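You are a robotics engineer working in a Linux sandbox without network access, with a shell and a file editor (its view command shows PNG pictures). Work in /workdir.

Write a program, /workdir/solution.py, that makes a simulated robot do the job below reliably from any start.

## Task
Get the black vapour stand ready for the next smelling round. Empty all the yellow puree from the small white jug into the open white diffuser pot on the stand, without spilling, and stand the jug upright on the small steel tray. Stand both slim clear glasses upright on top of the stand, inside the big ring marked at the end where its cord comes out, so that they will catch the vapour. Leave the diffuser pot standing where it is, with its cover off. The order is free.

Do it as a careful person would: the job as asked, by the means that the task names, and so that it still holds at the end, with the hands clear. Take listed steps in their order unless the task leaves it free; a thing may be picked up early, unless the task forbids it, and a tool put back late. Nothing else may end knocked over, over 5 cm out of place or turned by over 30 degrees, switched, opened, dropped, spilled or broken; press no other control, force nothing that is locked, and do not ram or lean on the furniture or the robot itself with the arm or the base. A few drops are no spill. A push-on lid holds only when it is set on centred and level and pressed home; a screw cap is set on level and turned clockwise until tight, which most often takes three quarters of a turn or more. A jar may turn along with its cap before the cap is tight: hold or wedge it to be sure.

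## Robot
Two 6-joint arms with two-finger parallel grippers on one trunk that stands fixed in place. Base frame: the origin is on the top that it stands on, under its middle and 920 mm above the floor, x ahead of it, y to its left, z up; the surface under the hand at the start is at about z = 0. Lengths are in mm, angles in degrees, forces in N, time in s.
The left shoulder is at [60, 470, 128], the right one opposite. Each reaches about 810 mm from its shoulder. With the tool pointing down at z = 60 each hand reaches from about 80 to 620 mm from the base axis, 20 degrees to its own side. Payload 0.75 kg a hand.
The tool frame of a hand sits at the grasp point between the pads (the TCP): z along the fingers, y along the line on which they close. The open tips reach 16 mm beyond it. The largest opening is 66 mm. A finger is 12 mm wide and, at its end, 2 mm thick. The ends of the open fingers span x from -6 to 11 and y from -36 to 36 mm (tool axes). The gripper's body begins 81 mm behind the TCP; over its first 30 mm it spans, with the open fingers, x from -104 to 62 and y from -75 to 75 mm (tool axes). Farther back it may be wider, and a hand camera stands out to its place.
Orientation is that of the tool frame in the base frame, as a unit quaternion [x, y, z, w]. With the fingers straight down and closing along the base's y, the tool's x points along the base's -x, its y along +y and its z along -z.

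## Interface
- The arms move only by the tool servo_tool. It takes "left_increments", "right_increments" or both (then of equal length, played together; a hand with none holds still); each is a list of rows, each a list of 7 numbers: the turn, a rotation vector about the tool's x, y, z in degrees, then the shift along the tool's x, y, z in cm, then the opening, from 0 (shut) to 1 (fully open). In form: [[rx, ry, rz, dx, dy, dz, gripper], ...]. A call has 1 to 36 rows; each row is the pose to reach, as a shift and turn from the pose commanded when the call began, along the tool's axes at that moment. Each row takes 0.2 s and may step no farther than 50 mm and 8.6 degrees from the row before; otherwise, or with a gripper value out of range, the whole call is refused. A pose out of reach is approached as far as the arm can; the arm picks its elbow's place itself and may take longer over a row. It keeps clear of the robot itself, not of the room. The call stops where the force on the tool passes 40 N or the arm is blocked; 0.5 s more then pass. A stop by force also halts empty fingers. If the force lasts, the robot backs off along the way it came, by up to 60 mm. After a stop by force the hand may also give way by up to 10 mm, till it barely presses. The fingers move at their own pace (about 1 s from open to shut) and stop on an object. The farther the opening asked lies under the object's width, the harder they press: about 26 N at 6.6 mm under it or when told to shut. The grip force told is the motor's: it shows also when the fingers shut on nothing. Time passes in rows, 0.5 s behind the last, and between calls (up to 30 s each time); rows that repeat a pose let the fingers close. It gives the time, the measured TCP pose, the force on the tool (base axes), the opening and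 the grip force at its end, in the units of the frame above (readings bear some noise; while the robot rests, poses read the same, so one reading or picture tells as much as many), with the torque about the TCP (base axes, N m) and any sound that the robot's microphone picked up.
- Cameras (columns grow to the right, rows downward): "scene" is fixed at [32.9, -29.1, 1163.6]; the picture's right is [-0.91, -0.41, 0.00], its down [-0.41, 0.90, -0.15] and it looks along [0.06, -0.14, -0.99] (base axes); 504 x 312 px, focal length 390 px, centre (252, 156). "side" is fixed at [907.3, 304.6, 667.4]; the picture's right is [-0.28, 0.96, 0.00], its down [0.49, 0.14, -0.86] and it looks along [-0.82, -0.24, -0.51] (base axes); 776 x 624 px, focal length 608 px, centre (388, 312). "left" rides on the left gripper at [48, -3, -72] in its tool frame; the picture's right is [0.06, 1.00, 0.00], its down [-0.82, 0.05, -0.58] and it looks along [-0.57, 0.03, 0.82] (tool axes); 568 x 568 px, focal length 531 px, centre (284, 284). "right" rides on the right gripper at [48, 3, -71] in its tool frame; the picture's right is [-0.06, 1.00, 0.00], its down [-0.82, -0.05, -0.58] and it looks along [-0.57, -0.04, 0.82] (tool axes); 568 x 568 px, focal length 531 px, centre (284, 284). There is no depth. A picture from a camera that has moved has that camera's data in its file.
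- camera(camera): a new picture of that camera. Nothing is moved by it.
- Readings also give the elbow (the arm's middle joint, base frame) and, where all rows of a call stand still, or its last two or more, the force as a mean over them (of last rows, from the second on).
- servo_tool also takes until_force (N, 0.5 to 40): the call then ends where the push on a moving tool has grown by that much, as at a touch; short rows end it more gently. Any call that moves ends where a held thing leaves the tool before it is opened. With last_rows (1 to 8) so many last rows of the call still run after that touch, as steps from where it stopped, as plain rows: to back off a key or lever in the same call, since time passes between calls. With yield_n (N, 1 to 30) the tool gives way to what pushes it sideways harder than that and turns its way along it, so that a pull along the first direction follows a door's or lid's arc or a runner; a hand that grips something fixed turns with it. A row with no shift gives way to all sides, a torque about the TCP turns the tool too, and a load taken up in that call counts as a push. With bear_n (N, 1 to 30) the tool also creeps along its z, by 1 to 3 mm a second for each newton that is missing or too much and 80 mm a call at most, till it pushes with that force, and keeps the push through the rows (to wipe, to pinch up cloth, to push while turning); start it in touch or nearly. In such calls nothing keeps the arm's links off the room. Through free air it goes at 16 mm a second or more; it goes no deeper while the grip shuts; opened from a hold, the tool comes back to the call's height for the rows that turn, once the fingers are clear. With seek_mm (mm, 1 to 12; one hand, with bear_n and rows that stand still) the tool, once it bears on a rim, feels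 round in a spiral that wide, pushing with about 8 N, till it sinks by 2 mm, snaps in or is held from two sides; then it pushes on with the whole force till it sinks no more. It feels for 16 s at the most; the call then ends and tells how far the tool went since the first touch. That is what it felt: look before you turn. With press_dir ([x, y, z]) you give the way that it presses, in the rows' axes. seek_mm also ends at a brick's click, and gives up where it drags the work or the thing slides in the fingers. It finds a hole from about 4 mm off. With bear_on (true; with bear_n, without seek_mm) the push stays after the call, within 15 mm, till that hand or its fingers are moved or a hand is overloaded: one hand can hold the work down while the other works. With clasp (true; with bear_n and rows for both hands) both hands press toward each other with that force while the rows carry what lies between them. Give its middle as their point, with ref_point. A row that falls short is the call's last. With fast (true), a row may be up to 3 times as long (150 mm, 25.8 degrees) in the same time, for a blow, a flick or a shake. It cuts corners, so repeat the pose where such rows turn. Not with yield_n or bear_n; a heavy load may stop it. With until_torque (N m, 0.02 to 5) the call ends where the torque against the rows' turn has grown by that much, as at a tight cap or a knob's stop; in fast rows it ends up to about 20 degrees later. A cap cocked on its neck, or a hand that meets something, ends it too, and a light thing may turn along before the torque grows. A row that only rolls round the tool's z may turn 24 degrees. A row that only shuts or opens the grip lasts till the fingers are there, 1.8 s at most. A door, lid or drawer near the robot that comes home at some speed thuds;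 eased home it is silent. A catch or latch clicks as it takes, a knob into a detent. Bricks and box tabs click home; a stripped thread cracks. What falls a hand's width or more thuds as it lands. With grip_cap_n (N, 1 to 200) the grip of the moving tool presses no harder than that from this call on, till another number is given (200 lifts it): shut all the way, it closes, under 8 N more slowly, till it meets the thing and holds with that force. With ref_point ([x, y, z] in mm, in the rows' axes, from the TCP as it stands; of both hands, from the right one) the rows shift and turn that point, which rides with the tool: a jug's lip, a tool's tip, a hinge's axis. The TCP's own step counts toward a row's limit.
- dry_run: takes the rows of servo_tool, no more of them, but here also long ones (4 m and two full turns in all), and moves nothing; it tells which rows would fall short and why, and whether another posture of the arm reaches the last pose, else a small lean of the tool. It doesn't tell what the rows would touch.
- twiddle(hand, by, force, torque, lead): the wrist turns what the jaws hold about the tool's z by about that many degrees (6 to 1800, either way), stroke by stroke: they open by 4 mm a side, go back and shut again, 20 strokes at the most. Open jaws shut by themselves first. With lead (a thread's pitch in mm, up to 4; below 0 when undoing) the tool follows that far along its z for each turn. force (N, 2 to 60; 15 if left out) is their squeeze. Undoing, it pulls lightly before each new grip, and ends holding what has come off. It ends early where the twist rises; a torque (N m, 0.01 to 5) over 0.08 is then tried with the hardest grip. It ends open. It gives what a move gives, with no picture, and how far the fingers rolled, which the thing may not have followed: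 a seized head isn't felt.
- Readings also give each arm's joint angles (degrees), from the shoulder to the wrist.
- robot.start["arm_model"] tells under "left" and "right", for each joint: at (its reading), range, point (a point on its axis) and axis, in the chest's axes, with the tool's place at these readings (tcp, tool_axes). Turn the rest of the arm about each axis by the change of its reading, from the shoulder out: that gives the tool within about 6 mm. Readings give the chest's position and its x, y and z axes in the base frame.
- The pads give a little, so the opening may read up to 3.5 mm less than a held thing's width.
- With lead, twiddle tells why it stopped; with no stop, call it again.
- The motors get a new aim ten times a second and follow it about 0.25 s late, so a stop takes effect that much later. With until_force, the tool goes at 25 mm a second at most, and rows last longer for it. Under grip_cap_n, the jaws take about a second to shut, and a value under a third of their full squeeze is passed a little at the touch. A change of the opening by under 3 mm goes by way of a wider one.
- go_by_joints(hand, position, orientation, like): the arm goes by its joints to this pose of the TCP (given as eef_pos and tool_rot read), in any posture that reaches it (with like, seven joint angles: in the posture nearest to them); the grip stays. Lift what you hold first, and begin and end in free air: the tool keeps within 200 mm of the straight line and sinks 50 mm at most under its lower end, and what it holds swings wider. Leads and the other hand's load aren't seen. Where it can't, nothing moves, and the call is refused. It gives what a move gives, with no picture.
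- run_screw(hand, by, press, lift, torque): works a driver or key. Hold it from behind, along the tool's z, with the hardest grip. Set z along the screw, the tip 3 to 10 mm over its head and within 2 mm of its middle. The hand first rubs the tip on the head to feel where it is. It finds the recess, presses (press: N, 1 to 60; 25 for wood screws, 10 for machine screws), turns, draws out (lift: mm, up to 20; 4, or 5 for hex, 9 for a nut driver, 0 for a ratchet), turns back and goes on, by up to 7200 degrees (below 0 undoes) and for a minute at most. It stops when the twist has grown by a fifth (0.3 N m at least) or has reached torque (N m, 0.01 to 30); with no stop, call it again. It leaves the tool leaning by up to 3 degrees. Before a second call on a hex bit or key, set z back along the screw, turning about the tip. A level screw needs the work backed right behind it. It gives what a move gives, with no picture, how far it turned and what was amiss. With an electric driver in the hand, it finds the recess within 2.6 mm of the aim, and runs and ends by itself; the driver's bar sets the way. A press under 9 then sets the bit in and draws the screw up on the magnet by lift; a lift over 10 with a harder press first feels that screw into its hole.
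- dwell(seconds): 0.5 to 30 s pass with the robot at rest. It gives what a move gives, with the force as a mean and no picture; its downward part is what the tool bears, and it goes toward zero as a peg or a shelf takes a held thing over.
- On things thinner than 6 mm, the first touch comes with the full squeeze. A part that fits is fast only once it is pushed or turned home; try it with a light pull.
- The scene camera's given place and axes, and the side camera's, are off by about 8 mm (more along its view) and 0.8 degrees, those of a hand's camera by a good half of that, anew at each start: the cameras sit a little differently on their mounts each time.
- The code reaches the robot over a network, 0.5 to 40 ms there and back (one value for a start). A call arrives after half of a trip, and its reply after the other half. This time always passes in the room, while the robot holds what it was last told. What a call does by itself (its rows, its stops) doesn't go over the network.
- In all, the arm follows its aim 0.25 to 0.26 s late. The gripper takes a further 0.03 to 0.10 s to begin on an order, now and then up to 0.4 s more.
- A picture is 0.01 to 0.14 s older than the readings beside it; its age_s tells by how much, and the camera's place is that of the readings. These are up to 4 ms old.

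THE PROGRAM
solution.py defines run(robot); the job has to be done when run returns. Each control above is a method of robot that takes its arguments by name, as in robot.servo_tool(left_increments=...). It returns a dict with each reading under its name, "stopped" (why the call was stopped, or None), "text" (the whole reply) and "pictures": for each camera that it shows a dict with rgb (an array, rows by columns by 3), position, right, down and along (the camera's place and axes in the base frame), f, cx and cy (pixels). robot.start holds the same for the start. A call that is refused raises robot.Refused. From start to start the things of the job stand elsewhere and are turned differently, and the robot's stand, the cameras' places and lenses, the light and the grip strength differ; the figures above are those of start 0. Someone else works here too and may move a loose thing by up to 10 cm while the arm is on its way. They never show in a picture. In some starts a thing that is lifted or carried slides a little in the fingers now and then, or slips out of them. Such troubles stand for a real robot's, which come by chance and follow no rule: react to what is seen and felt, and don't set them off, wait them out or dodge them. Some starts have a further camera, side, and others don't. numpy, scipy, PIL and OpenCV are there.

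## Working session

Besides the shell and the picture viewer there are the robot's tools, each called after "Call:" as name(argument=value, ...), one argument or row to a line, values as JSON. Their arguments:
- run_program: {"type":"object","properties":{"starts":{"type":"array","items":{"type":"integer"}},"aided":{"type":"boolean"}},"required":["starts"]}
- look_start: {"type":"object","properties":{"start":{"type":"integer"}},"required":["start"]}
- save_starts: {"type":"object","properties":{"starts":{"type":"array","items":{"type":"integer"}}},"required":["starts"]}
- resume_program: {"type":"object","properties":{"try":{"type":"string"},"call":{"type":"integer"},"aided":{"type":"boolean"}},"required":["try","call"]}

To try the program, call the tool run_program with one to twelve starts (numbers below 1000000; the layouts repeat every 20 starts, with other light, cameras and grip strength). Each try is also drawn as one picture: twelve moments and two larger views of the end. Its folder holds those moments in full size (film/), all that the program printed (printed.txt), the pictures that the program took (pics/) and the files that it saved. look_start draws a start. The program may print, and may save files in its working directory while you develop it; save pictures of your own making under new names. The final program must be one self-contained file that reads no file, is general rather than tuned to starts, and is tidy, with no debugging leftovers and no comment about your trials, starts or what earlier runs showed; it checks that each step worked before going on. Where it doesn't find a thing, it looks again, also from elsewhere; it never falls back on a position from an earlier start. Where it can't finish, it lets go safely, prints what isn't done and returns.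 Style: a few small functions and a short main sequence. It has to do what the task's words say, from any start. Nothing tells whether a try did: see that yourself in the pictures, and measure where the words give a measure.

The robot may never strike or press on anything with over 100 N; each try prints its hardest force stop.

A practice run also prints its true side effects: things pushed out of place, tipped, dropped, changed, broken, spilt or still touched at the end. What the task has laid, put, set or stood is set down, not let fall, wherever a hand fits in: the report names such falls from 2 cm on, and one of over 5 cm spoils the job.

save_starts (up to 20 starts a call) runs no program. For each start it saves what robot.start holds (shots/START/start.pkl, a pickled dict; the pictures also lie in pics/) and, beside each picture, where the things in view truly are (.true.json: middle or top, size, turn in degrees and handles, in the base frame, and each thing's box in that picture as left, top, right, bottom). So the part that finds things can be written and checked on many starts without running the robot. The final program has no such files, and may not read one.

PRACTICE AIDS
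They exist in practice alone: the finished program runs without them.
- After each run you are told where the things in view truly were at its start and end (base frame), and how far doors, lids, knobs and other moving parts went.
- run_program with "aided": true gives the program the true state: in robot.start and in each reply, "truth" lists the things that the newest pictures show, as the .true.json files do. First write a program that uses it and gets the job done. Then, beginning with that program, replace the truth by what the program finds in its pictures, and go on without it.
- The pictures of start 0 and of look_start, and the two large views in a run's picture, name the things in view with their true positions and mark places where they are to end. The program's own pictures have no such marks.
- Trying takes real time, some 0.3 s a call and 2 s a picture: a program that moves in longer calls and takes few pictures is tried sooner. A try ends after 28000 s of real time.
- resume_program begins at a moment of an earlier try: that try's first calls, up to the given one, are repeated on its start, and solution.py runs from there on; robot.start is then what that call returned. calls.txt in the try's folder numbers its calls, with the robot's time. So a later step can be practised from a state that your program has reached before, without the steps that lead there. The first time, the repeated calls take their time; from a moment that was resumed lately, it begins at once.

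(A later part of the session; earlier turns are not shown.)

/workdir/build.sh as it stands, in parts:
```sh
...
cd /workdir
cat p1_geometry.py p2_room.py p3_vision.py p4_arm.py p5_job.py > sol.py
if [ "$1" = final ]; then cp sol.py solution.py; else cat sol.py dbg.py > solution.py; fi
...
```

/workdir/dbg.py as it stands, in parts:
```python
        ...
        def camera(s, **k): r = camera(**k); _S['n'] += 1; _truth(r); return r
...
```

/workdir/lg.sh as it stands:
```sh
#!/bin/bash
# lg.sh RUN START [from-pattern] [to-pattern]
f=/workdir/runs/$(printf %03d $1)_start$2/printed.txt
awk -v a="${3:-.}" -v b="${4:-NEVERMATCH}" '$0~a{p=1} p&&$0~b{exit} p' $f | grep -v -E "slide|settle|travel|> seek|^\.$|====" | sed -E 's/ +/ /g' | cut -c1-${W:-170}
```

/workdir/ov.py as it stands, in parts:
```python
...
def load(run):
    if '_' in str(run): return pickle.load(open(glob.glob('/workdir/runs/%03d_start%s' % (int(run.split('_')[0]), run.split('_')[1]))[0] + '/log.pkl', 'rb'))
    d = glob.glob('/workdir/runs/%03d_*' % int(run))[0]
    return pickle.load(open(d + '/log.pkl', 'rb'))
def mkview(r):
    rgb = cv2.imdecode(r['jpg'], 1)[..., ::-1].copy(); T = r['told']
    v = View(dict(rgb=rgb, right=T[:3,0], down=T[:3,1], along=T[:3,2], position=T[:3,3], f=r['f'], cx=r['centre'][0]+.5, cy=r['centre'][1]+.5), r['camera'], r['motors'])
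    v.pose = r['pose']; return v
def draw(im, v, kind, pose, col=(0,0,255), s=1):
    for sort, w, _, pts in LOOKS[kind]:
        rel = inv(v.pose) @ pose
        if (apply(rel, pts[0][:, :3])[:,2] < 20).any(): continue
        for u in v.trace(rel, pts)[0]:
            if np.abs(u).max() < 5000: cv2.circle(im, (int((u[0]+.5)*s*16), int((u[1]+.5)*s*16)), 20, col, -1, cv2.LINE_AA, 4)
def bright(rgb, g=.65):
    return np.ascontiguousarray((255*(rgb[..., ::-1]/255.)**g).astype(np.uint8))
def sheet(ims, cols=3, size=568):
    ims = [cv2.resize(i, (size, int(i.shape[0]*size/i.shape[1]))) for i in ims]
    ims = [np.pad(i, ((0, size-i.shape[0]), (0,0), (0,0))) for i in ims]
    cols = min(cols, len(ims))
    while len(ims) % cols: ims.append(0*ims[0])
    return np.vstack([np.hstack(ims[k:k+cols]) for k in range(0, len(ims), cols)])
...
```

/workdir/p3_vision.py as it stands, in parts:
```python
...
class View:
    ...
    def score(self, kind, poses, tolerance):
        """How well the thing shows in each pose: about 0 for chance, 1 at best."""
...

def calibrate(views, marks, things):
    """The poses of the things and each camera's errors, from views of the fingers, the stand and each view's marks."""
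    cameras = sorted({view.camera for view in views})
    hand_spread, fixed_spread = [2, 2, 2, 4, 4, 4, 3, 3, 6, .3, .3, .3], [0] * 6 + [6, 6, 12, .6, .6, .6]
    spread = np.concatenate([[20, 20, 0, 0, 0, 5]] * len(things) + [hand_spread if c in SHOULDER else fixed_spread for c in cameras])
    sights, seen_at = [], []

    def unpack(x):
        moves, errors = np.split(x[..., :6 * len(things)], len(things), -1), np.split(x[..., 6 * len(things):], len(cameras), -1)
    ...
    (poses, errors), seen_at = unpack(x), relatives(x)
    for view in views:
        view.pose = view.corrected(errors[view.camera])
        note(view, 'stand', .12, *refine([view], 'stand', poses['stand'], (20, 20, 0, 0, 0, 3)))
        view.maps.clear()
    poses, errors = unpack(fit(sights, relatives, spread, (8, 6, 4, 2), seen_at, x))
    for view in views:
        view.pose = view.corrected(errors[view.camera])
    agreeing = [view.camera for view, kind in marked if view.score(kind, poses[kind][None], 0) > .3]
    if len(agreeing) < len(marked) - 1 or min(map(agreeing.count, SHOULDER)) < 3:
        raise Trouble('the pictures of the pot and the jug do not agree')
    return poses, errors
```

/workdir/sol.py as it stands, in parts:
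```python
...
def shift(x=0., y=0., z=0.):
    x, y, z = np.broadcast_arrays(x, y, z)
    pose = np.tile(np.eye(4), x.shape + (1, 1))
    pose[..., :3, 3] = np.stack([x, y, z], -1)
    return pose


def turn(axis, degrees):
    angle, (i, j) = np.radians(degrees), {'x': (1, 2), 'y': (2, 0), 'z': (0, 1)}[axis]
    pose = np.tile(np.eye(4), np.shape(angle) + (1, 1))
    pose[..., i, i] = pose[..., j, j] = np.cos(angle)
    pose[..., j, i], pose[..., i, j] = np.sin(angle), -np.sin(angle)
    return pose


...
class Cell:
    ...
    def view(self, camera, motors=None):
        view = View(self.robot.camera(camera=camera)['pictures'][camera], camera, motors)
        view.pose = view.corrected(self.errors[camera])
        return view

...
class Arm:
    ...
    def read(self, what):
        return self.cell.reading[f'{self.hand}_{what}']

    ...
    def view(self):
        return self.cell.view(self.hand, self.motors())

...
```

```bash
cd /workdir && W=330 ./lg.sh 10 24 . "find tray" ; W=330 ./lg.sh 10 6 . "find tray"; cat > t16.py <<'E'
from ov import *
np.set_printoptions(precision=1, suppress=True, linewidth=220)
for run in ('10_24','10_6'):
    L=load(run); print(run)
    for n,r in enumerate(L['views'][:32]): print(n,r['camera'],r['motors'])
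    break
E
python3 t16.py
```

```text
 0 0 #0 > take_bearings 
 0 1 #1 TRUTH milk jug (56.0, -119.0, 50.0) 161.0 0
 0 1 #1 TRUTH mist diffuser (356.0, 13.0, 114.0) -64.0 0
 0 1 #1 TRUTH catch tray (256.0, -149.0, 4.0) 68.0 None
 0 1 #1 TRUTH aroma glass (88.0, 17.0, 49.0) 2.0 0
 0 1 #1 TRUTH aroma glass (89.0, 96.0, 49.0) -54.0 0
 0 3 #1 search [scene@0] pot arr61529 4 0 -> [[0.71 (348.7 18.5 75.0 y0 t0.0)] [0.29 (600.5 31.9 75.0 y0 t0.0)] [0.11 (610.1 336.2 75.0 y0 t0.0)]]
 0 17 #1 search [scene@0] stand arr2253 -> [[0.32 (287.2 189.1 0.0 y-90 t0.0)] [0.18 (269.0 191.7 0.0 y-89 t0.0)] [0.15 (319.5 183.2 0.0 y-94 t0.0)]]
 0 40 #3 search [scene@1 side@2] jug arr11784 -> [[0.44 (64.9 -121.6 0.0 y-20 t0.0)] [0.18 (4.0 -129.0 0.0 y161 t0.0)] [0.15 (27.5 -76.1 0.0 y97 t0.0)]]
 86 170 #77 ! take_bearings the pictures of the pot and the jug do not agree
find the things: the pictures of the pot and the jug do not agree
 86 170 #77 > take_bearings 
 86 184 #78 search [scene@15] pot arr61529 4 0 -> [[0.71 (348.7 18.4 75.0 y0 t0.0)] [0.26 (596.0 31.6 75.0 y0 t0.0)] [0.11 (610.1 336.4 75.0 y0 t0.0)]]
 86 195 #78 search [scene@15] stand arr2253 -> [[0.32 (287.2 189.0 0.0 y-90 t0.0)] [0.18 (269.3 191.7 0.0 y-89 t0.0)] [0.15 (319.4 183.1 0.0 y-94 t0.0)]]
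 86 208 #80 search [scene@16 side@17] jug arr11782 -> [[0.33 (65.6 -122.0 0.0 y-20 t0.0)] [0.17 (28.2 -76.2 0.0 y96 t0.0)] [0.16 (38.7 -173.3 0.0 y-81 t0.0)]]
 189 300 #150 calibrate pot=(356.0 14.1 75.0 y0 t0.0) stand=(295.2 180.3 0.0 y-90 t0.0) jug=(72.5 -123.1 0.0 y-20 t0.0) left=[ 1. 0.5 -0.5 -2.3 -0.4 -1.6 3.4 -2.3 4.6 -0. -0.1 0.1] right=[-0.3 0.1 -0.5 0.6 0.9 -3.6 -1.5 -3.7 -1.4 0.1 -0.1 0.1] scene=[ 0. 0. 0. 0. 0. 0. -0.3 -2.5 12.9 0.4 0.3 -0.3] side=[ 0. 0. 0. 0. 0. 0. -0.6 4
 189 300 #150 > find tray
 189 302 #150 search [scene@16 side@17] tray arr5187 8 -> [[0.53 (254.1 -149.1 0.0 y68 t0.0)] [0.28 (276.1 -157.6 0.0 y69 t0.0)] [0.28 (227.1 -137.7 0.0 y67 t0.0)]]
 207 316 #153 search [right@30] tray arr378 -> [[0.50 (256.6 -148.0 0.0 y68 t0.0)] [0.33 (246.3 -174.0 0.0 y69 t0.0)] [0.28 (272.8 -109.8 0.0 y66 t0.0)]]
 207 316 #153 > find jug
 207 321 #153 search [scene@16 side@17] jug arr11696 8 -> [[0.41 (72.5 -123.6 0.0 y-18 t0.0)] [0.18 (92.5 -126.1 0.0 y-14 t0.0)] [0.15 (35.2 -79.3 0.0 y98 t0.0)]]
 214 326 #155 search [right@31] jug arr753 -> [[0.70 (70.3 -124.8 0.0 y-18 t0.0)] [0.17 (157.7 -19.3 0.0 y-123 t0.0)] [0.15 (160.1 -45.0 0.0 y-129 t0.0)]]
 214 326 #155 > find first glass
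 214 327 #155 search [scene@16 side@17] glass arr45616 8 -> [[0.20 (73.8 11.3 0.0 y0 t0.0)] [0.20 (87.4 -19.8 0.0 y0 t0.0)] [0.18 (86.1 18.2 0.0 y0 t0.0)]]
 218 331 #158 search [right@32] glass arr1705 -> [[0.70 (86.3 19.7 0.0 y0 t0.0)] [0.19 (76.9 16.2 0.0 y0 t0.0)] [0.09 (166.1 49.4 0.0 y0 t0.0)]]
 218 331 #158 > find second glass
 218 333 #158 search [scene@16 side@17] glass arr45237 8 -> [[0.20 (87.4 -19.8 0.0 y0 t0.0)] [0.19 (303.5 -53.1 0.0 y0 t0.0)] [0.18 (88.0 97.1 0.0 y0 t0.0)]]
 221 336 #160 search [right@33] glass arr1309 -> [[0.13 (162.9 -9.2 0.0 y0 t0.0)] [0.11 (208.5 -48.8 0.0 y0 t0.0)] [0.09 (167.6 42.2 0.0 y0 t0.0)]]
 222 338 #162 search [right@34] glass arr2658 -> [[0.33 (239.8 -74.1 0.0 y0 t0.0)] [0.23 (294.9 -96.7 4.0 y0 t0.0)] [0.14 (343.8 -50.6 0.0 y0 t0.0)]]
 224 341 #164 search [right@35] glass arr317 2 -> [[0.37 (240.0 -51.9 0.0 y0 t0.0)] [0.37 (242.5 -52.6 0.0 y0 t0.0)]]
 224 341 #164 > serve_jug 
 224 341 #164 > find jug
 225 344 #166 search [right@36] jug arr776 -> [[0.72 (70.2 -125.4 0.0 y-18 t0.0)] [0.19 (157.2 -19.4 0.0 y-123 t0.0)] [0.17 (158.0 -45.3 0.0 y-160 t0.0)]]
 225 344 #166 is_full True
 225 344 #166 > take_jug 
 225 345 #166 > grasp right jug (70.2 -125.4 0.0 y-18 t0.0) (-71.0 -0.7 67.7 y-90 t120.0) [134.3 -27.4 141.4 -69.1 55.1 99.8]
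 232 350 #170 jaws w 33.0 f 0.1
 234 352 #171 > sight right jug (70.2 -125.4 0.0 y-18 t0.0) (-71.0 -0.7 67.7 y-90 t120.0)
 234 353 #172 refine [right@37] handle (70.2 -125.4 0.0 y-18 t0.0) [12 0 9] -> [0.45 (70.7 -125.5 1.7 y-18 t0.0)]
 236 355 #174 > sight right jug (70.7 -125.5 1.7 y-18 t0.0) (-71.0 -0.7 67.7 y-90 t120.0)
 236 356 #175 refine [right@38] handle (70.7 -125.5 1.7 y-18 t0.0) [12 0 9] -> [0.37 (71.1 -125.6 0.9 y-18 t0.0)]
 240 359 #177 jaws w 14.0 f 33.1
 240 359 #177 > lift right
 244 365 #180 TRUTH milk jug (50.0, -114.0, 186.0) 161.0 10
 244 367 #182 refine [right@39] handle (70.7 -123.6 148.9 y-18 t2.4) [3 0 12] (-71.0 -1.9 66.3 y0 t0.0) -> [0.30 (61.4 -121.1 134.7 y-18 t7.3)]
 244 368 #182 refine [scene@40 side@41] jug (61.4 -121.1 134.7 y-18 t7.3) [4 6 0] (-71.0 -1.9 66.3 y0 t0.0) -> [0.43 (63.8 -117.5 134.4 y-19 t7.3)]
 244 368 #182 feel grip [-73.6 -7.5 70.1] thing (63.8 -117.5 134.4 y-19 t7.3)
 244 368 #182 > pour right
 244 368 #182 > glance pot
 244 370 #184 search [scene@42 side@43] pot arr2121 -> [[0.59 (355.4 13.8 75.0 y0 t0.0)] [0.25 (345.3 1.5 75.0 y0 t0.0)] [0.19 (349.5 28.0 75.0 y0 t0.0)]]
 250 378 #189 TRUTH milk jug (271.0, 49.0, 206.0) 144.0 7
 250 379 #190 TRUTH milk jug (271.0, 50.0, 205.0) 144.0 7
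 250 380 #191 refine [right@44] handle (293.3 42.3 156.2 y-31 t1.7) [3 0 12] (-73.6 -7.5 70.1 y0 t0.0) -> [0.29 (283.5 47.9 150.4 y-31 t8.2)]
 250 381 #191 refine [scene@45 side@46] jug (283.5 47.9 150.4 y-31 t8.2) [4 6 0] (-73.6 -7.5 70.1 y0 t0.0) -> [0.37 (276.8 47.1 151.3 y-35 t8.2)]
 250 381 #191 feel grip [-66.5 -7.4 66.2] thing (276.8 47.1 151.3 y-35 t8.2)
 282 444 #211 > glance tray
 282 445 #212 TRUTH milk jug (278.0, 43.0, 233.0) 142.0 12
 282 448 #213 search [scene@47 side@48] tray arr665 -> [[0.35 (255.6 -143.3 0.0 y157 t0.0)] [0.16 (300.7 -91.3 0.0 y130 t0.0)] [0.16 (263.3 -89.6 0.0 y-180 t0.0)]]
 282 448 #213 > put right arr36
 286 455 #216 TRUTH milk jug (240.0, -151.0, 206.0) 141.0 14
 286 456 #217 TRUTH milk jug (240.0, -151.0, 206.0) 142.0 14
 286 457 #218 refine [right@49] handle (256.7 -149.7 152.0 y-31 t2.1) [3 0 12] (-66.5 -7.4 66.2 y0 t0.0) -> [0.28 (265.5 -154.8 156.1 y-31 t6.1)]
 286 458 #218 refine [scene@50 side@51] jug (265.5 -154.8 156.1 y-31 t6.1) [4 6 0] (-66.5 -7.4 66.2 y0 t0.0) -> [0.34 (262.3 -158.2 156.2 y-38 t6.1)]
 286 458 #218 feel grip [-68.3 -11.8 69.4] thing (262.3 -158.2 156.2 y-38 t6.1)
 286 458 #218 > set_down right (256.6 -148.0 4.0 y-30 t0.0)
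 297 472 #226 > let_go right
 298 473 #227 jaws w 32.5 f 0.1
 304 479 #231 jaws w 65.5 f 0.1
 304 479 #231 > serve_jug 
 304 479 #231 > find jug
 307 483 #234 TRUTH milk jug (235.0, -151.0, 54.0) 130.0 0
 307 483 #234 search [right@52] jug arr883 -> [[0.72 (245.1 -162.0 4.0 y-50 t0.0)] [0.21 (239.0 -103.7 4.0 y8 t0.0)] [0.13 (274.8 -120.1 4.0 y89 t0.0)]]
 307 483 #234 is_full False
 307 483 #234 > serve_glass first glass
 307 483 #234 > find first glass
 310 488 #236 search [right@53] glass arr2541 -> [[0.68 (86.3 20.3 0.0 y0 t0.0)] [0.58 (87.1 99.3 0.0 y0 t0.0)] [0.11 (80.6 27.0 0.0 y0 t0.0)]]
 310 490 #236 > grasp left first glass (86.3 20.3 0.0 y0 t0.0) (3.0 0.0 72.0 y180 t180.0) [86.3 18.2 70.7 -0. 91.1 86.3]
 322 503 #244 jaws w 66.0 f 0.2
 323 504 #245 > sight left first glass (86.3 20.3 0.0 y0 t0.0) (3.0 0.0 72.0 y180 t180.0)
 323 504 #246 refine [left@54] glass (86.3 20.3 0.0 y0 t0.0) [12 12 0] -> [0.45 (89.2 19.7 0.0 y0 t0.0)]
 325 506 #247 > sight left first glass (89.2 19.7 0.0 y0 t0.0) (3.0 0.0 72.0 y180 t180.0)
 325 506 #248 refine [left@55] glass (89.2 19.7 0.0 y0 t0.0) [12 12 0] -> [0.44 (89.7 20.2 0.0 y0 t0.0)]
 332 513 #255 jaws w 34.1 f 32.9
 332 513 #255 > lift left
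 336 517 #257 > put left arr972 arr972
 338 520 #259 TRUTH aroma glass (248.0, 48.0, 207.0) 11.0 1
 338 521 #259 refine [left@56] glass (250.3 49.9 158.0 y10 t1.1) [6 1 12] (3.3 0.0 70.1 y0 t0.0) -> [0.33 (258.2 53.9 157.2 y10 t3.9)]
 338 521 #259 feel grip [-0. -2.5 71.1] thing (258.2 53.9 157.2 y10 t3.9)
 338 521 #259 > set_down left (252.3 48.2 75.0 y10 t0.0)
 347 531 #267 > let_go left
 349 532 #268 jaws w 65.7 f 0.1
 353 536 #271 jaws w 65.7 f 0.0
 353 536 #271 > serve_glass first glass
 353 536 #271 > find first glass
 354 538 #273 TRUTH aroma glass (243.0, 44.0, 124.0) 13.0 0
 354 539 #273 search [left@57] glass arr4249 -> [[0.37 (244.4 46.6 75.0 y0 t0.0)] [0.34 (233.8 49.2 75.0 y0 t0.0)] [0.13 (241.4 16.4 75.0 y0 t0.0)]]
 354 539 #273 > serve_glass second glass
 354 539 #273 > find second glass
 356 541 #275 search [left@58] glass arr3043 -> [[0.22 (263.9 -54.6 0.0 y0 t0.0)] [0.20 (234.7 -34.3 75.0 y0 t0.0)] [0.17 (227.0 -30.3 75.0 y0 t0.0)]]
 359 544 #278 search [left@59] glass arr317 2 -> [[0.20 (287.0 -67.4 0.0 y0 t0.0)] [0.12 (235.1 -48.0 0.0 y0 t0.0)]]
 364 549 #283 search [right@60] glass arr613 -> [[0.26 (187.0 -153.5 0.0 y0 t0.0)] [0.25 (212.0 -90.3 0.0 y0 t0.0)] [0.13 (163.2 -15.5 0.0 y0 t0.0)]]
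 366 552 #285 search [right@61] glass arr317 2 -> [[0.31 (180.8 -167.6 0.0 y0 t0.0)] [0.21 (203.8 -177.7 0.0 y0 t0.0)]]
 366 553 #285 > grasp right second glass (180.8 -167.6 0.0 y0 t0.0) (-2.6 -0.0 70.5 y0 t150.0) [ 94.1 -9.6 111.2 -30.2 81.9 -80.6]
 374 558 #290 jaws w 65.5 f 0.1
 375 560 #291 > sight right second glass (180.8 -167.6 0.0 y0 t0.0) (-2.6 -0.0 70.5 y0 t150.0)
 375 560 #292 refine [right@62] glass (180.8 -167.6 0.0 y0 t0.0) [12 12 0] -> [0.32 (184.2 -170.9 0.0 y0 t0.0)]
 376 562 #293 > sight right second glass (184.2 -170.9 0.0 y0 t0.0) (-2.6 -0.0 70.5 y0 t150.0)
 376 562 #294 refine [right@63] glass (184.2 -170.9 0.0 y0 t0.0) [12 12 0] -> [0.30 (192.8 -170.7 0.0 y0 t0.0)]
 380 565 #296 jaws w 0.0 f 26.0
 380 565 #296 ! grasp the second glass is not in the fingers
 380 565 #296 ! serve_glass the second glass is not in the fingers
stand the second glass in the ring: the second glass is not in the fingers
 380 565 #296 > let_go right
 382 567 #297 jaws w 66.3 f 0.0
 388 571 #301 jaws w 66.3 f 0.0
 388 571 #301 > serve_glass second glass
 388 571 #301 > find second glass
 389 574 #303 search [right@64] glass arr2765 -> [[0.08 (191.5 -137.3 0.0 y0 t0.0)] [0.05 (251.3 -90.3 4.0 y0 t0.0)] [0.03 (238.8 -83.0 4.0 y0 t0.0)]]
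 391 576 #305 search [right@65] glass arr1197 -> [[0.25 (231.5 -233.5 0.0 y0 t0.0)] [0.02 (19.1 -224.7 0.0 y0 t0.0)] [0.01 (168.3 -306.4 0.0 y0 t0.0)]]
 392 578 #307 search [right@66] glass arr317 2 -> [[0.18 (247.8 -209.6 0.0 y0 t0.0)] [0.12 (230.8 -203.3 0.0 y0 t0.0)]]
 394 580 #309 search [right@67] glass arr1021 -> [[0.11 (192.5 -50.7 0.0 y0 t0.0)] [0.06 (64.4 -26.0 0.0 y0 t0.0)] [0.04 (219.5 -36.2 75.0 y0 t0.0)]]
 395 582 #311 search [right@68] glass arr960 -> [[0.35 (281.8 -219.8 4.0 y0 t0.0)] [0.22 (292.7 -187.9 4.0 y0 t0.0)] [0.22 (306.8 -156.6 4.0 y0 t0.0)]]
 396 585 #313 search [right@69] glass arr317 2 -> [[0.19 (312.4 -219.3 4.0 y0 t0.0)] [0.16 (261.7 -199.7 4.0 y0 t0.0)]]
 398 587 #315 search [right@70] glass arr1857 -> [[0.10 (11.6 -345.6 0.0 y0 t0.0)] [0.09 (81.8 -343.9 0.0 y0 t0.0)] [0.05 (112.4 -343.8 0.0 y0 t0.0)]]
 400 590 #317 search [right@71] glass arr758 -> [[0.26 (316.9 -109.5 4.0 y0 t0.0)] [0.24 (259.0 -88.5 4.0 y0 t0.0)] [0.20 (263.8 -55.3 0.0 y0 t0.0)]]
 403 593 #320 search [right@72] glass arr317 2 -> [[0.14 (287.6 -121.5 4.0 y0 t0.0)] [0.10 (302.7 -95.9 4.0 y0 t0.0)]]
 404 595 #322 search [right@73] glass arr645 -> [[0.18 (302.2 -244.5 0.0 y0 t0.0)] [0.13 (297.5 -255.6 0.0 y0 t0.0)] [0.02 (279.4 -267.3 0.0 y0 t0.0)]]
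 406 598 #324 search [right@74] glass arr915 -> [[0.18 (225.4 -20.2 75.0 y0 t0.0)] [0.14 (226.1 -35.0 75.0 y0 t0.0)] [0.12 (214.8 20.4 75.0 y0 t0.0)]]
 408 601 #326 search [right@75] glass arr459 -> [[0.17 (251.3 -51.7 0.0 y0 t0.0)] [0.13 (243.4 -30.9 75.0 y0 t0.0)] [0.12 (256.2 -31.4 75.0 y0 t0.0)]]
 410 603 #328 search [right@76] glass arr711 -> [[0.11 (341.8 -186.7 0.0 y0 t0.0)] [0.09 (330.5 -215.1 0.0 y0 t0.0)] [0.08 (334.4 -205.0 0.0 y0 t0.0)]]
 412 606 #330 search [right@77] glass arr591 -> [[0.09 (109.7 -350.9 0.0 y0 t0.0)] [0.07 (102.1 -350.7 0.0 y0 t0.0)] [0.07 (140.9 -362.3 0.0 y0 t0.0)]]
 414 609 #332 search [right@78] glass arr941 -> [[0.07 (0.9 -98.2 0.0 y0 t0.0)] [0.05 (-4.8 -83.8 0.0 y0 t0.0)] [0.02 (19.5 -105.6 0.0 y0 t0.0)]]
 417 612 #335 search [right@79] glass arr869 -> [[0.19 (336.8 -62.7 0.0 y0 t0.0)] [0.17 (339.8 -73.1 0.0 y0 t0.0)] [0.12 (334.9 -49.1 0.0 y0 t0.0)]]
 418 615 #337 search [right@80] glass arr317 2 -> [[0.12 (366.5 -58.7 0.0 y0 t0.0)] [0.09 (336.8 -59.7 0.0 y0 t0.0)]]
 420 617 #339 search [right@81] glass arr732 -> [[0.07 (395.3 -75.5 0.0 y0 t0.0)] [0.03 (381.6 -63.6 0.0 y0 t0.0)] [0.02 (373.8 -55.4 0.0 y0 t0.0)]]
 422 620 #341 search [right@82] glass arr1010 -> [[0.07 (389.6 -281.0 0.0 y0 t0.0)] [0.02 (385.8 -262.7 0.0 y0 t0.0)] [-0.00 (346.8 -380.7 0.0 y0 t0.0)]]
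 423 622 #343 search [right@83] glass arr608 -> [[0.10 (249.8 85.7 75.0 y0 t0.0)] [0.09 (237.0 80.5 75.0 y0 t0.0)] [0.04 (273.4 67.8 75.0 y0 t0.0)]]
 425 625 #345 search [right@84] glass arr723 -> [[0.11 (77.7 64.9 0.0 y0 t0.0)] [0.10 (81.0 75.3 0.0 y0 t0.0)] [0.09 (67.0 37.4 0.0 y0 t0.0)]]
 433 632 #351 search [left@85] glass arr354 -> [[0.09 (95.2 67.2 0.0 y0 t0.0)] [0.06 (108.9 74.9 0.0 y0 t0.0)] [0.05 (206.6 39.2 75.0 y0 t0.0)]]
 440 640 #357 search [right@86] glass arr978 -> [[0.07 (-71.7 -161.1 0.0 y0 t0.0)] [0.07 (-71.8 -173.4 0.0 y0 t0.0)] [0.06 (-71.6 -197.5 0.0 y0 t0.0)]]
 444 644 #360 search [right@87] glass arr977 -> [[0.09 (362.2 -349.1 0.0 y0 t0.0)] [0.08 (389.1 -407.5 0.0 y0 t0.0)] [0.07 (391.1 -392.7 0.0 y0 t0.0)]]
 447 648 #363 search [right@88] glass arr254 -> [[0.13 (-75.6 -234.5 0.0 y0 t0.0)] [0.13 (-75.6 -158.1 0.0 y0 t0.0)] [0.13 (-75.6 -219.3 0.0 y0 t0.0)]]
 449 651 #365 search [right@89] glass arr14 -> [[0.06 (150.4 -382.3 0.0 y0 t0.0)] [0.06 (157.2 -390.3 0.0 y0 t0.0)] [0.05 (153.9 -385.6 0.0 y0 t0.0)]]
 452 654 #368 search [right@90] glass arr808 -> [[0.26 (438.6 -185.1 0.0 y0 t0.0)] [0.23 (422.9 -140.5 0.0 y0 t0.0)] [0.18 (445.8 -214.5 0.0 y0 t0.0)]]
 453 656 #370 search [right@91] glass arr317 2 -> [[0.17 (444.2 -178.8 0.0 y0 t0.0)] [0.12 (438.4 -157.2 0.0 y0 t0.0)]]
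 456 660 #373 search [right@92] glass arr395 -> [[0.12 (-43.9 -373.9 0.0 y0 t0.0)] [0.07 (-32.3 -362.2 0.0 y0 t0.0)] [0.06 (9.0 -340.2 0.0 y0 t0.0)]]
 458 663 #375 search [right@93] glass arr435 -> [[0.13 (69.9 72.9 0.0 y0 t0.0)] [0.08 (95.4 55.7 0.0 y0 t0.0)] [0.05 (-79.6 -76.2 0.0 y0 t0.0)]]
 463 668 #380 search [right@94] glass arr1041 -> [[0.20 (414.7 -122.5 0.0 y0 t0.0)] [0.19 (441.9 -106.7 0.0 y0 t0.0)] [0.09 (450.2 -124.2 0.0 y0 t0.0)]]
 465 670 #382 search [right@95] glass arr317 2 -> [[0.19 (419.3 -119.3 0.0 y0 t0.0)] [0.14 (423.1 -130.6 0.0 y0 t0.0)]]
 472 679 #389 search [left@96] glass arr917 -> [[0.47 (89.1 97.5 0.0 y0 t0.0)] [0.15 (209.4 96.9 75.0 y0 t0.0)] [0.10 (211.2 87.6 75.0 y0 t0.0)]]
 474 681 #391 search [left@97] glass arr317 2 -> [[0.61 (88.0 99.9 0.0 y0 t0.0)] [0.26 (74.0 102.3 0.0 y0 t0.0)]]
 474 683 #391 > grasp left second glass (88.0 99.9 0.0 y-80 t0.0) (3.0 0.0 72.0 y180 t180.0) [85.6 2.9 91.8 -0. 85.3 5.6]
 479 687 #394 jaws w 65.7 f 0.0
 480 688 #395 > sight left second glass (88.0 99.9 0.0 y-80 t0.0) (3.0 0.0 72.0 y180 t180.0)
 480 689 #396 refine [left@98] glass (88.0 99.9 0.0 y-80 t0.0) [12 12 0] -> [0.54 (91.3 97.8 0.0 y-80 t0.0)]
 482 690 #397 > sight left second glass (91.3 97.8 0.0 y-80 t0.0) (3.0 0.0 72.0 y180 t180.0)
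 482 691 #398 refine [left@99] glass (91.3 97.8 0.0 y-80 t0.0) [12 12 0] -> [0.41 (91.6 97.5 0.0 y-80 t0.0)]
 486 695 #400 jaws w 35.0 f 33.3
 486 695 #400 > lift left
 490 700 #402 > put left arr594 arr594
 494 707 #407 TRUTH aroma glass (307.0, 120.0, 209.0) -43.0 1
 494 707 #407 refine [left@100] glass (308.7 121.9 158.4 y-70 t1.2) [6 1 12] (2.0 0.0 71.0 y0 t0.0) -> [0.48 (310.8 119.4 157.6 y-70 t0.4)]
 494 707 #407 feel grip [ 0.4 -1.1 71.7] thing (310.8 119.4 157.6 y-70 t0.4)
 494 707 #407 > set_down left (312.5 120.4 75.0 y-70 t0.0)
 504 717 #415 > let_go left
 505 718 #416 jaws w 66.1 f 0.0
 509 721 #419 jaws w 66.1 f 0.1
 509 721 #419 > serve_glass second glass
 509 721 #419 > find second glass
 511 724 #421 TRUTH aroma glass (308.0, 122.0, 124.0) -43.0 0
 511 724 #421 search [left@101] glass arr4859 -> [[0.49 (308.5 124.2 75.0 y0 t0.0)] [0.20 (310.2 115.9 75.0 y0 t0.0)] [0.14 (331.8 154.1 75.0 y0 t0.0)]]
 514 728 #424 END robot=(0.0 0.0 0.0 y0 t0.0) pot=(356.0 14.1 75.0 y0 t0.0) stand=(295.2 180.3 0.0 y-90 t0.0) tray=(256.6 -148.0 0.0 y68 t0.0) jug=(245.1 -162.0 4.0 y-50 t0.0) first glass=(244.4 46.6 75.0 y0 t0.0) second glass=(308.5 124.2 75.0 y0 t0.0)
 0 0 #0 > take_bearings 
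 0 1 #1 TRUTH milk jug (135.0, -265.0, 50.0) -97.0 0
 0 1 #1 TRUTH mist diffuser (295.0, -41.0, 114.0) 112.0 0
 0 1 #1 TRUTH catch tray (260.0, -260.0, 4.0) -90.0 None
 0 1 #1 TRUTH aroma glass (149.0, -74.0, 49.0) 101.0 0
 0 1 #1 TRUTH aroma glass (133.0, 128.0, 49.0) -111.0 0
 0 5 #1 search [scene@0] pot arr61529 4 0 -> [[0.69 (302.6 -46.8 75.0 y0 t0.0)] [0.36 (128.5 -232.5 75.0 y0 t0.0)] [0.29 (317.4 -61.5 75.0 y0 t0.0)]]
 0 19 #1 search [scene@0] stand arr2253 -> [[0.40 (301.4 73.9 0.0 y-89 t0.0)] [0.14 (273.7 73.4 0.0 y-86 t0.0)] [0.11 (396.3 -80.0 0.0 y-29 t0.0)]]
 0 31 #3 search [scene@1 side@2] jug arr11356 -> [[0.26 (145.6 -255.5 0.0 y83 t0.0)] [0.18 (148.1 -230.5 0.0 y83 t0.0)] [0.14 (169.3 -212.0 0.0 y94 t0.0)]]
 72 140 #63 ! take_bearings the pictures of the pot and the jug do not agree
find the things: the pictures of the pot and the jug do not agree
 72 140 #63 > take_bearings 
 72 151 #64 search [scene@15] pot arr61529 4 0 -> [[0.70 (302.6 -46.9 75.0 y0 t0.0)] [0.33 (128.6 -231.9 75.0 y0 t0.0)] [0.29 (317.4 -61.5 75.0 y0 t0.0)]]
 72 166 #64 search [scene@15] stand arr2253 -> [[0.39 (301.5 73.9 0.0 y-89 t0.0)] [0.16 (281.2 66.9 0.0 y-86 t0.0)] [0.11 (407.1 -33.3 0.0 y-2 t0.0)]]
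 72 180 #66 search [scene@16 side@17] jug arr11356 -> [[0.23 (145.6 -255.3 0.0 y84 t0.0)] [0.18 (148.1 -230.5 0.0 y83 t0.0)] [0.17 (195.1 -286.3 0.0 y-3 t0.0)]]
 169 268 #134 calibrate pot=(296.9 -42.9 75.0 y2 t0.0) stand=(296.1 78.2 0.0 y-89 t0.0) jug=(140.2 -248.6 0.0 y84 t0.0) left=[-1.2 -0.1 -0.4 1.7 1.9 0.8 -1. 1.8 0.6 -0.2 0.2 -0.1] right=[ 1.1 0.4 -0.4 -3.4 -0.9 0.7 1.8 -1.3 -1.6 -0.6 0.1 -0. ] scene=[ 0. 0. 0. 0. 0. 0. 2.1 1.8 2.9 -0.2 -0.3 0.1] side=[ 0. 0. 0. 0. 0. 0. 2.3 -1.9
 169 268 #134 > find tray
 169 271 #134 search [scene@16 side@17] tray arr5018 8 -> [[0.41 (262.6 -259.6 0.0 y89 t0.0)] [0.32 (258.0 -283.8 0.0 y-4 t0.0)] [0.27 (239.8 -266.1 0.0 y103 t0.0)]]
 190 286 #137 search [right@30] tray arr359 -> [[0.51 (263.5 -264.6 0.0 y89 t0.0)] [0.26 (234.9 -262.1 0.0 y92 t0.0)] [0.22 (261.8 -209.1 0.0 y91 t0.0)]]
 190 286 #137 > find jug
 190 290 #137 search [scene@16 side@17] jug arr11320 8 -> [[0.51 (140.7 -249.0 0.0 y84 t0.0)] [0.15 (174.4 -296.1 0.0 y-26 t0.0)] [0.14 (197.4 -252.6 0.0 y45 t0.0)]]
 196 296 #139 search [right@31] jug arr832 -> [[0.71 (138.4 -250.2 0.0 y84 t0.0)] [0.24 (166.5 -302.1 0.0 y-31 t0.0)] [0.23 (210.7 -249.3 4.0 y25 t0.0)]]
 196 296 #139 > find first glass
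 196 298 #139 search [scene@16 side@17] glass arr44067 8 -> [[0.32 (132.6 124.6 0.0 y0 t0.0)] [0.23 (151.5 -76.2 0.0 y0 t0.0)] [0.23 (124.4 125.9 0.0 y0 t0.0)]]
 204 305 #144 search [left@32] glass arr1877 -> [[0.44 (131.5 124.4 0.0 y0 t0.0)] [0.12 (225.7 113.2 75.0 y0 t0.0)] [0.08 (124.3 124.3 0.0 y0 t0.0)]]
 204 305 #144 > find second glass
 204 306 #144 search [scene@16 side@17] glass arr43678 8 -> [[0.23 (151.5 -76.2 0.0 y0 t0.0)] [0.12 (308.1 -411.7 0.0 y0 t0.0)] [0.12 (186.2 -286.2 0.0 y0 t0.0)]]
 212 314 #149 search [right@33] glass arr1962 -> [[0.34 (149.3 -76.4 0.0 y0 t0.0)] [0.20 (139.4 -79.0 0.0 y0 t0.0)] [0.18 (155.8 -75.0 0.0 y0 t0.0)]]
 212 314 #149 > serve_jug 
 212 314 #149 > find jug
 214 316 #151 search [right@34] jug arr825 -> [[0.71 (138.2 -249.9 0.0 y83 t0.0)] [0.21 (185.2 -285.1 0.0 y-9 t0.0)] [0.20 (256.7 -156.1 0.0 y-147 t0.0)]]
 214 316 #151 is_full True
 214 316 #151 > take_jug 
 214 317 #151 > grasp right jug (138.2 -249.9 0.0 y83 t0.0) (-71.0 -0.3 67.8 y-90 t128.0) [ 23.1 -4.8 116.1 25.6 114.4 -149.3]
 222 323 #157 jaws w 32.9 f 0.1
 224 324 #158 > sight right jug (138.2 -249.9 0.0 y83 t0.0) (-71.0 -0.3 67.8 y-90 t128.0)
 224 326 #159 refine [right@35] handle (138.2 -249.9 0.0 y83 t0.0) [12 0 9] -> [0.62 (138.2 -249.6 0.6 y83 t0.0)]
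 226 328 #161 > sight right jug (138.2 -249.6 0.6 y83 t0.0) (-71.0 -0.3 67.8 y-90 t128.0)
 226 329 #162 refine [right@36] handle (138.2 -249.6 0.6 y83 t0.0) [12 0 9] -> [0.33 (138.3 -249.1 -0.1 y83 t0.0)]
 230 332 #164 jaws w 14.7 f 32.7
 230 332 #164 > lift right
 234 338 #167 TRUTH milk jug (128.0, -269.0, 196.0) -105.0 12
 234 339 #168 TRUTH milk jug (128.0, -269.0, 197.0) -105.0 12
 234 341 #169 refine [right@37] handle (134.6 -248.7 157.7 y83 t0.8) [3 0 12] (-71.0 0.1 67.4 y0 t0.0) -> [0.26 (133.8 -254.9 146.9 y84 t4.8)]
 234 341 #169 refine [scene@38 side@39] jug (133.8 -254.9 146.9 y84 t4.8) [4 6 0] (-71.0 0.1 67.4 y0 t0.0) -> [0.33 (132.5 -249.5 146.5 y78 t4.8)]
 234 341 #169 feel grip [-75.1 -9.3 73.2] thing (132.5 -249.5 146.5 y78 t4.8)
 234 341 #169 > pour right
 234 341 #169 > glance pot
 234 345 #171 search [scene@40 side@41] pot arr2121 -> [[0.65 (296.7 -42.5 75.0 y0 t0.0)] [0.27 (296.4 -53.0 75.0 y0 t0.0)] [0.25 (285.6 -41.9 75.0 y0 t0.0)]]
 240 352 #175 TRUTH milk jug (199.0, -71.0, 205.0) -176.0 11
 240 353 #176 TRUTH milk jug (200.0, -71.0, 205.0) -176.0 11
 240 355 #177 refine [right@42] handle (225.4 -61.4 156.8 y10 t2.0) [3 0 12] (-75.1 -9.3 73.2 y0 t0.0) -> [0.37 (217.2 -62.9 153.6 y10 t3.9)]
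 240 356 #177 refine [scene@43 side@44] jug (217.2 -62.9 153.6 y10 t3.9) [4 6 0] (-75.1 -9.3 73.2 y0 t0.0) -> [0.47 (219.3 -66.5 153.6 y5 t3.9)]
 240 356 #177 feel grip [-70.5 -11.4 73.9] thing (219.3 -66.5 153.6 y5 t3.9)
 266 402 #191 > glance tray
 266 404 #192 TRUTH milk jug (211.0, -60.0, 228.0) -172.0 12
 266 406 #193 search [scene@45 side@46] tray arr665 -> [[0.23 (263.7 -266.3 0.0 y88 t0.0)] [0.18 (227.8 -267.2 0.0 y112 t0.0)] [0.12 (291.5 -139.4 0.0 y172 t0.0)]]
 266 406 #193 > put right arr36
 271 414 #197 TRUTH milk jug (243.0, -273.0, 211.0) -172.0 12
 271 414 #198 TRUTH milk jug (242.0, -274.0, 211.0) -172.0 12
 271 416 #199 refine [right@47] handle (264.9 -265.6 159.6 y10 t1.2) [3 0 12] (-70.5 -11.4 73.9 y0 t0.0) -> [0.42 (257.6 -266.9 156.0 y10 t6.0)]
 271 416 #199 refine [scene@48 side@49] jug (257.6 -266.9 156.0 y10 t6.0) [4 6 0] (-70.5 -11.4 73.9 y0 t0.0) -> [0.47 (255.9 -263.9 156.1 y11 t6.0)]
 271 416 #199 feel grip [-68.7 -12.4 72.1] thing (255.9 -263.9 156.1 y11 t6.0)
 271 416 #199 > set_down right (263.5 -264.6 4.0 y10 t0.0)
 283 433 #208 > let_go right
 285 434 #209 jaws w 33.4 f 0.1
 290 440 #212 jaws w 66.1 f 0.1
 290 440 #212 > serve_jug 
 290 440 #212 > find jug
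 293 444 #215 TRUTH milk jug (247.0, -274.0, 54.0) 160.0 0
 293 445 #215 search [right@50] jug arr896 -> [[0.60 (268.2 -282.3 4.0 y-21 t0.0)] [0.23 (209.9 -292.7 4.0 y162 t0.0)] [0.15 (259.9 -229.4 4.0 y68 t0.0)]]
 293 445 #215 is_full False
 293 445 #215 > serve_glass first glass
 293 445 #215 > find first glass
 303 455 #223 search [left@51] glass arr1822 -> [[0.44 (131.6 124.6 0.0 y0 t0.0)] [0.22 (124.3 127.0 0.0 y0 t0.0)] [0.14 (232.2 124.1 75.0 y0 t0.0)]]
 303 456 #223 > grasp left first glass (131.6 124.6 0.0 y-20 t0.0) (3.0 0.0 72.0 y180 t180.0) [77.9 -0.8 96.4 -0. 84.4 57.9]
 306 460 #225 jaws w 66.2 f 0.0
 308 461 #226 > sight left first glass (131.6 124.6 0.0 y-20 t0.0) (3.0 0.0 72.0 y180 t180.0)
 308 462 #227 refine [left@52] glass (131.6 124.6 0.0 y-20 t0.0) [12 12 0] -> [0.39 (131.9 125.4 0.0 y-20 t0.0)]
 309 463 #228 > sight left first glass (131.9 125.4 0.0 y-20 t0.0) (3.0 0.0 72.0 y180 t180.0)
 309 464 #229 refine [left@53] glass (131.9 125.4 0.0 y-20 t0.0) [12 12 0] -> [0.31 (131.3 125.5 0.0 y-20 t0.0)]
 313 468 #231 jaws w 35.2 f 33.1
 313 468 #231 > lift left
 317 473 #233 > put left arr324 arr324
 319 477 #236 TRUTH aroma glass (271.0, 39.0, 207.0) -139.0 1
 319 477 #236 refine [left@54] glass (269.3 40.1 157.1 y-49 t1.1) [6 1 12] (2.3 -0.0 72.7 y0 t0.0) -> [0.48 (267.7 41.8 157.6 y-49 t2.8)]
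 319 477 #236 feel grip [ 2.4 0.1 72.3] thing (267.7 41.8 157.6 y-49 t2.8)
 319 477 #236 > set_down left (272.0 38.5 75.0 y-49 t0.0)
 329 488 #245 > let_go left
 330 489 #246 jaws w 66.2 f 0.0
 334 492 #249 jaws w 66.2 f 0.0
 334 492 #249 > serve_glass first glass
 334 492 #249 > find first glass
 336 494 #251 TRUTH aroma glass (273.0, 39.0, 124.0) -140.0 0
 336 495 #251 search [left@55] glass arr4697 -> [[0.57 (272.9 38.3 75.0 y0 t0.0)] [0.27 (267.3 47.2 75.0 y0 t0.0)] [0.23 (302.7 49.8 75.0 y0 t0.0)]]
 336 495 #251 > serve_glass second glass
 336 495 #251 > find second glass
 338 498 #253 search [left@56] glass arr3287 -> [[0.52 (149.4 -76.6 0.0 y0 t0.0)] [0.23 (149.2 -70.3 0.0 y0 t0.0)] [0.15 (206.0 -206.3 4.0 y0 t0.0)]]
 338 499 #253 > grasp right second glass (149.4 -76.6 0.0 y180 t0.0) (3.0 0.0 72.0 y180 t180.0) [ 77.6 8.4 84.7 0. 86.9 -102.4]
 347 506 #259 jaws w 66.1 f 0.0
 348 507 #260 > sight right second glass (149.4 -76.6 0.0 y180 t0.0) (3.0 0.0 72.0 y180 t180.0)
 348 508 #261 refine [right@57] glass (149.4 -76.6 0.0 y180 t0.0) [12 12 0] -> [0.41 (150.7 -76.3 0.0 y180 t0.0)]
 349 509 #262 > sight right second glass (150.7 -76.3 0.0 y180 t0.0) (3.0 0.0 72.0 y180 t180.0)
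 349 510 #263 refine [right@58] glass (150.7 -76.3 0.0 y180 t0.0) [12 12 0] -> [0.19 (151.3 -75.7 0.0 y180 t0.0)]
 353 513 #265 jaws w 34.6 f 33.0
 353 513 #265 > lift right
 357 517 #267 > put right arr144 arr144
 358 519 #269 TRUTH aroma glass (222.0, -15.0, 208.0) 112.0 1
 358 519 #269 refine [right@59] glass (224.5 -19.1 157.2 y-170 t1.2) [6 1 12] (3.2 0.0 71.4 y0 t0.0) -> [0.49 (220.4 -20.0 156.3 y-170 t2.1)]
 358 519 #269 feel grip [ 0.5 -0.1 72.3] thing (220.4 -20.0 156.3 y-170 t2.1)
 358 519 #269 > set_down right (226.5 -17.2 75.0 y-169 t0.0)
 368 529 #278 > let_go right
 369 530 #279 jaws w 65.8 f 0.1
 373 533 #282 jaws w 65.8 f 0.0
 373 533 #282 > serve_glass second glass
 373 533 #282 > find second glass
 375 536 #284 TRUTH aroma glass (226.0, -17.0, 124.0) 113.0 0
 375 536 #284 search [right@60] glass arr2745 -> [[0.32 (230.7 -20.2 75.0 y0 t0.0)] [0.22 (245.9 -3.2 75.0 y0 t0.0)] [0.16 (230.8 -32.1 75.0 y0 t0.0)]]
 381 541 #289 END robot=(0.0 0.0 0.0 y0 t0.0) pot=(296.9 -42.9 75.0 y2 t0.0) stand=(296.1 78.2 0.0 y-89 t0.0) tray=(263.5 -264.6 0.0 y89 t0.0) jug=(268.2 -282.3 4.0 y-21 t0.0) first glass=(272.9 38.3 75.0 y0 t0.0) second glass=(230.7 -20.2 75.0 y0 t0.0)
10_24
0 scene None
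1 scene None
2 side None
3 left [  67.1   23.4   48.6  -23.    89.6 -131.9]
4 left [ 46.9  26.4  43.6  25.   93.8 126.9]
5 left [ 55.3  -7.1 101.9   2.9  57.4  -5.2]
6 left [ 26.9  27.1  48.3  30.6 105.2 -84.5]
7 left [ 84.3  20.9  67.6   5.5  80.3 -21.3]
8 left [ 82.5  30.4  47.5  17.6  79.4 142.6]
9 right [  66.3   27.4   41.8  -17.3   87.2 -146. ]
10 right [ 52.3  28.2  40.6  17.7  87.7 144.9]
11 right [ 68.4   1.2  93.2 -13.1  60.8  27.8]
12 right [ 71.9  27.4  44.6 -12.7 100.4  53.4]
13 right [ 85.1   3.   85.2  12.3 101.7  56.8]
14 right [  93.2   -2.7   92.6  -13.3   86.4 -116.4]
15 scene None
16 scene None
17 side None
18 left [  67.1   23.7   48.1  -23.2   90.4 -131.6]
19 left [ 47.   26.4  43.7  24.7  93.7 126.7]
20 left [ 45.7  -3.9  98.7  16.3  61.6 -33.9]
21 left [ 48.    2.9  71.6   6.9  93.  -25.9]
22 left [115.1 -22.7 103.7 -19.1  77.6  40.7]
23 left [ 77.5  31.1  48.7  12.6  92.8 -55.8]
24 right [  66.3   27.5   41.8  -17.2   86.7 -146. ]
25 right [ 52.3  28.3  40.4  17.6  87.9 144.8]
26 right [58.8 -1.  95.7  0.7 57.8 -1.1]
27 right [ 54.3  14.6  64.5   5.   87.5 -20.1]
28 right [140.1 -34.8 127.4 -29.5  84.1  82.2]
29 right [99.1 -7.5 96.7 -0.4 91.3 68.9]
30 right [57.9  9.8 93.6  5.9 90.5 30.5]
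31 right [ 84.9   3.7  85.8   9.  104.1  44.9]
```

```bash
cd /workdir && cat > t16.py <<'E'
from ov import *
np.set_printoptions(precision=1, suppress=True, linewidth=220)
run=sys.argv[1]; L=load(run); V=[mkview(r) for r in L['views'][1:15]]
th=L['views'][3]['things']; jug={'10_24':shift(64.9,-121.6)@turn('z',-20),'10_6':shift(145.6,-255.5)@turn('z',83)}[run]
src=open('p3_vision.py').read(); src=src[src.index('def calibrate'):].replace("    agreeing =","    print([(view.camera[0],kind,round(float(view.score(kind, poses[kind][None], 0)[0]),2)) for view,kind in sights if kind!='fingers']); global PP; PP=poses\n    agreeing =")
exec(src)
marks=[('pot','jug')]*2+[['pot']]*4+[['jug']]*2+[['pot']]*4+[['jug']]*2
try: calibrate(V,marks,{'pot':th['pot'],'stand':th['stand'],'jug':jug})
except Trouble as e: print(e)
ims=[]
for v,m in zip(V[2:],marks[2:]):
    im=bright(v.rgb)
    for k in PP: draw(im,v,k,PP[k])
    ims.append(im)
cv2.imwrite('v/ov%s.png'%run,sheet(ims,4,400))
E
(OMP_NUM_THREADS=1 python3 t16.py 10_24 > v/a.txt & OMP_NUM_THREADS=1 python3 t16.py 10_6 > v/b.txt; wait); cat v/a.txt v/b.txt
```

```text
[('s', 'pot', 0.69), ('s', 'jug', 0.67), ('s', 'pot', 0.51), ('s', 'jug', 0.51), ('l', 'pot', 0.71), ('l', 'pot', 0.63), ('l', 'pot', 0.46), ('l', 'pot', 0.39), ('l', 'jug', 0.25), ('l', 'jug', 0.67), ('r', 'pot', 0.3), ('r', 'pot', 0.76), ('r', 'pot', 0.58), ('r', 'pot', 0.76), ('r', 'jug', 0.4), ('r', 'jug', 0.59), ('s', 'stand', 0.33), ('s', 'stand', 0.42), ('l', 'stand', 0.3), ('l', 'stand', 0.32), ('l', 'stand', 0.2), ('r', 'stand', 0.05), ('r', 'stand', 0.29), ('r', 'stand', 0.19)]
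the pictures of the pot and the jug do not agree
[('s', 'pot', 0.66), ('s', 'jug', 0.58), ('s', 'pot', 0.57), ('s', 'jug', 0.27), ('l', 'pot', 0.74), ('l', 'pot', 0.61), ('l', 'pot', 0.64), ('l', 'pot', 0.6), ('l', 'jug', 0.34), ('l', 'jug', -0.02), ('r', 'pot', 0.72), ('r', 'pot', 0.71), ('r', 'pot', 0.6), ('r', 'pot', 0.76), ('r', 'jug', 0.44), ('r', 'jug', 0.61), ('s', 'stand', 0.41), ('s', 'stand', 0.5), ('l', 'stand', 0.43), ('l', 'stand', 0.3), ('r', 'stand', 0.34), ('r', 'stand', 0.27), ('r', 'stand', 0.22), ('r', 'stand', 0.2), ('r', 'stand', 0.35)]
the pictures of the pot and the jug do not agree
```

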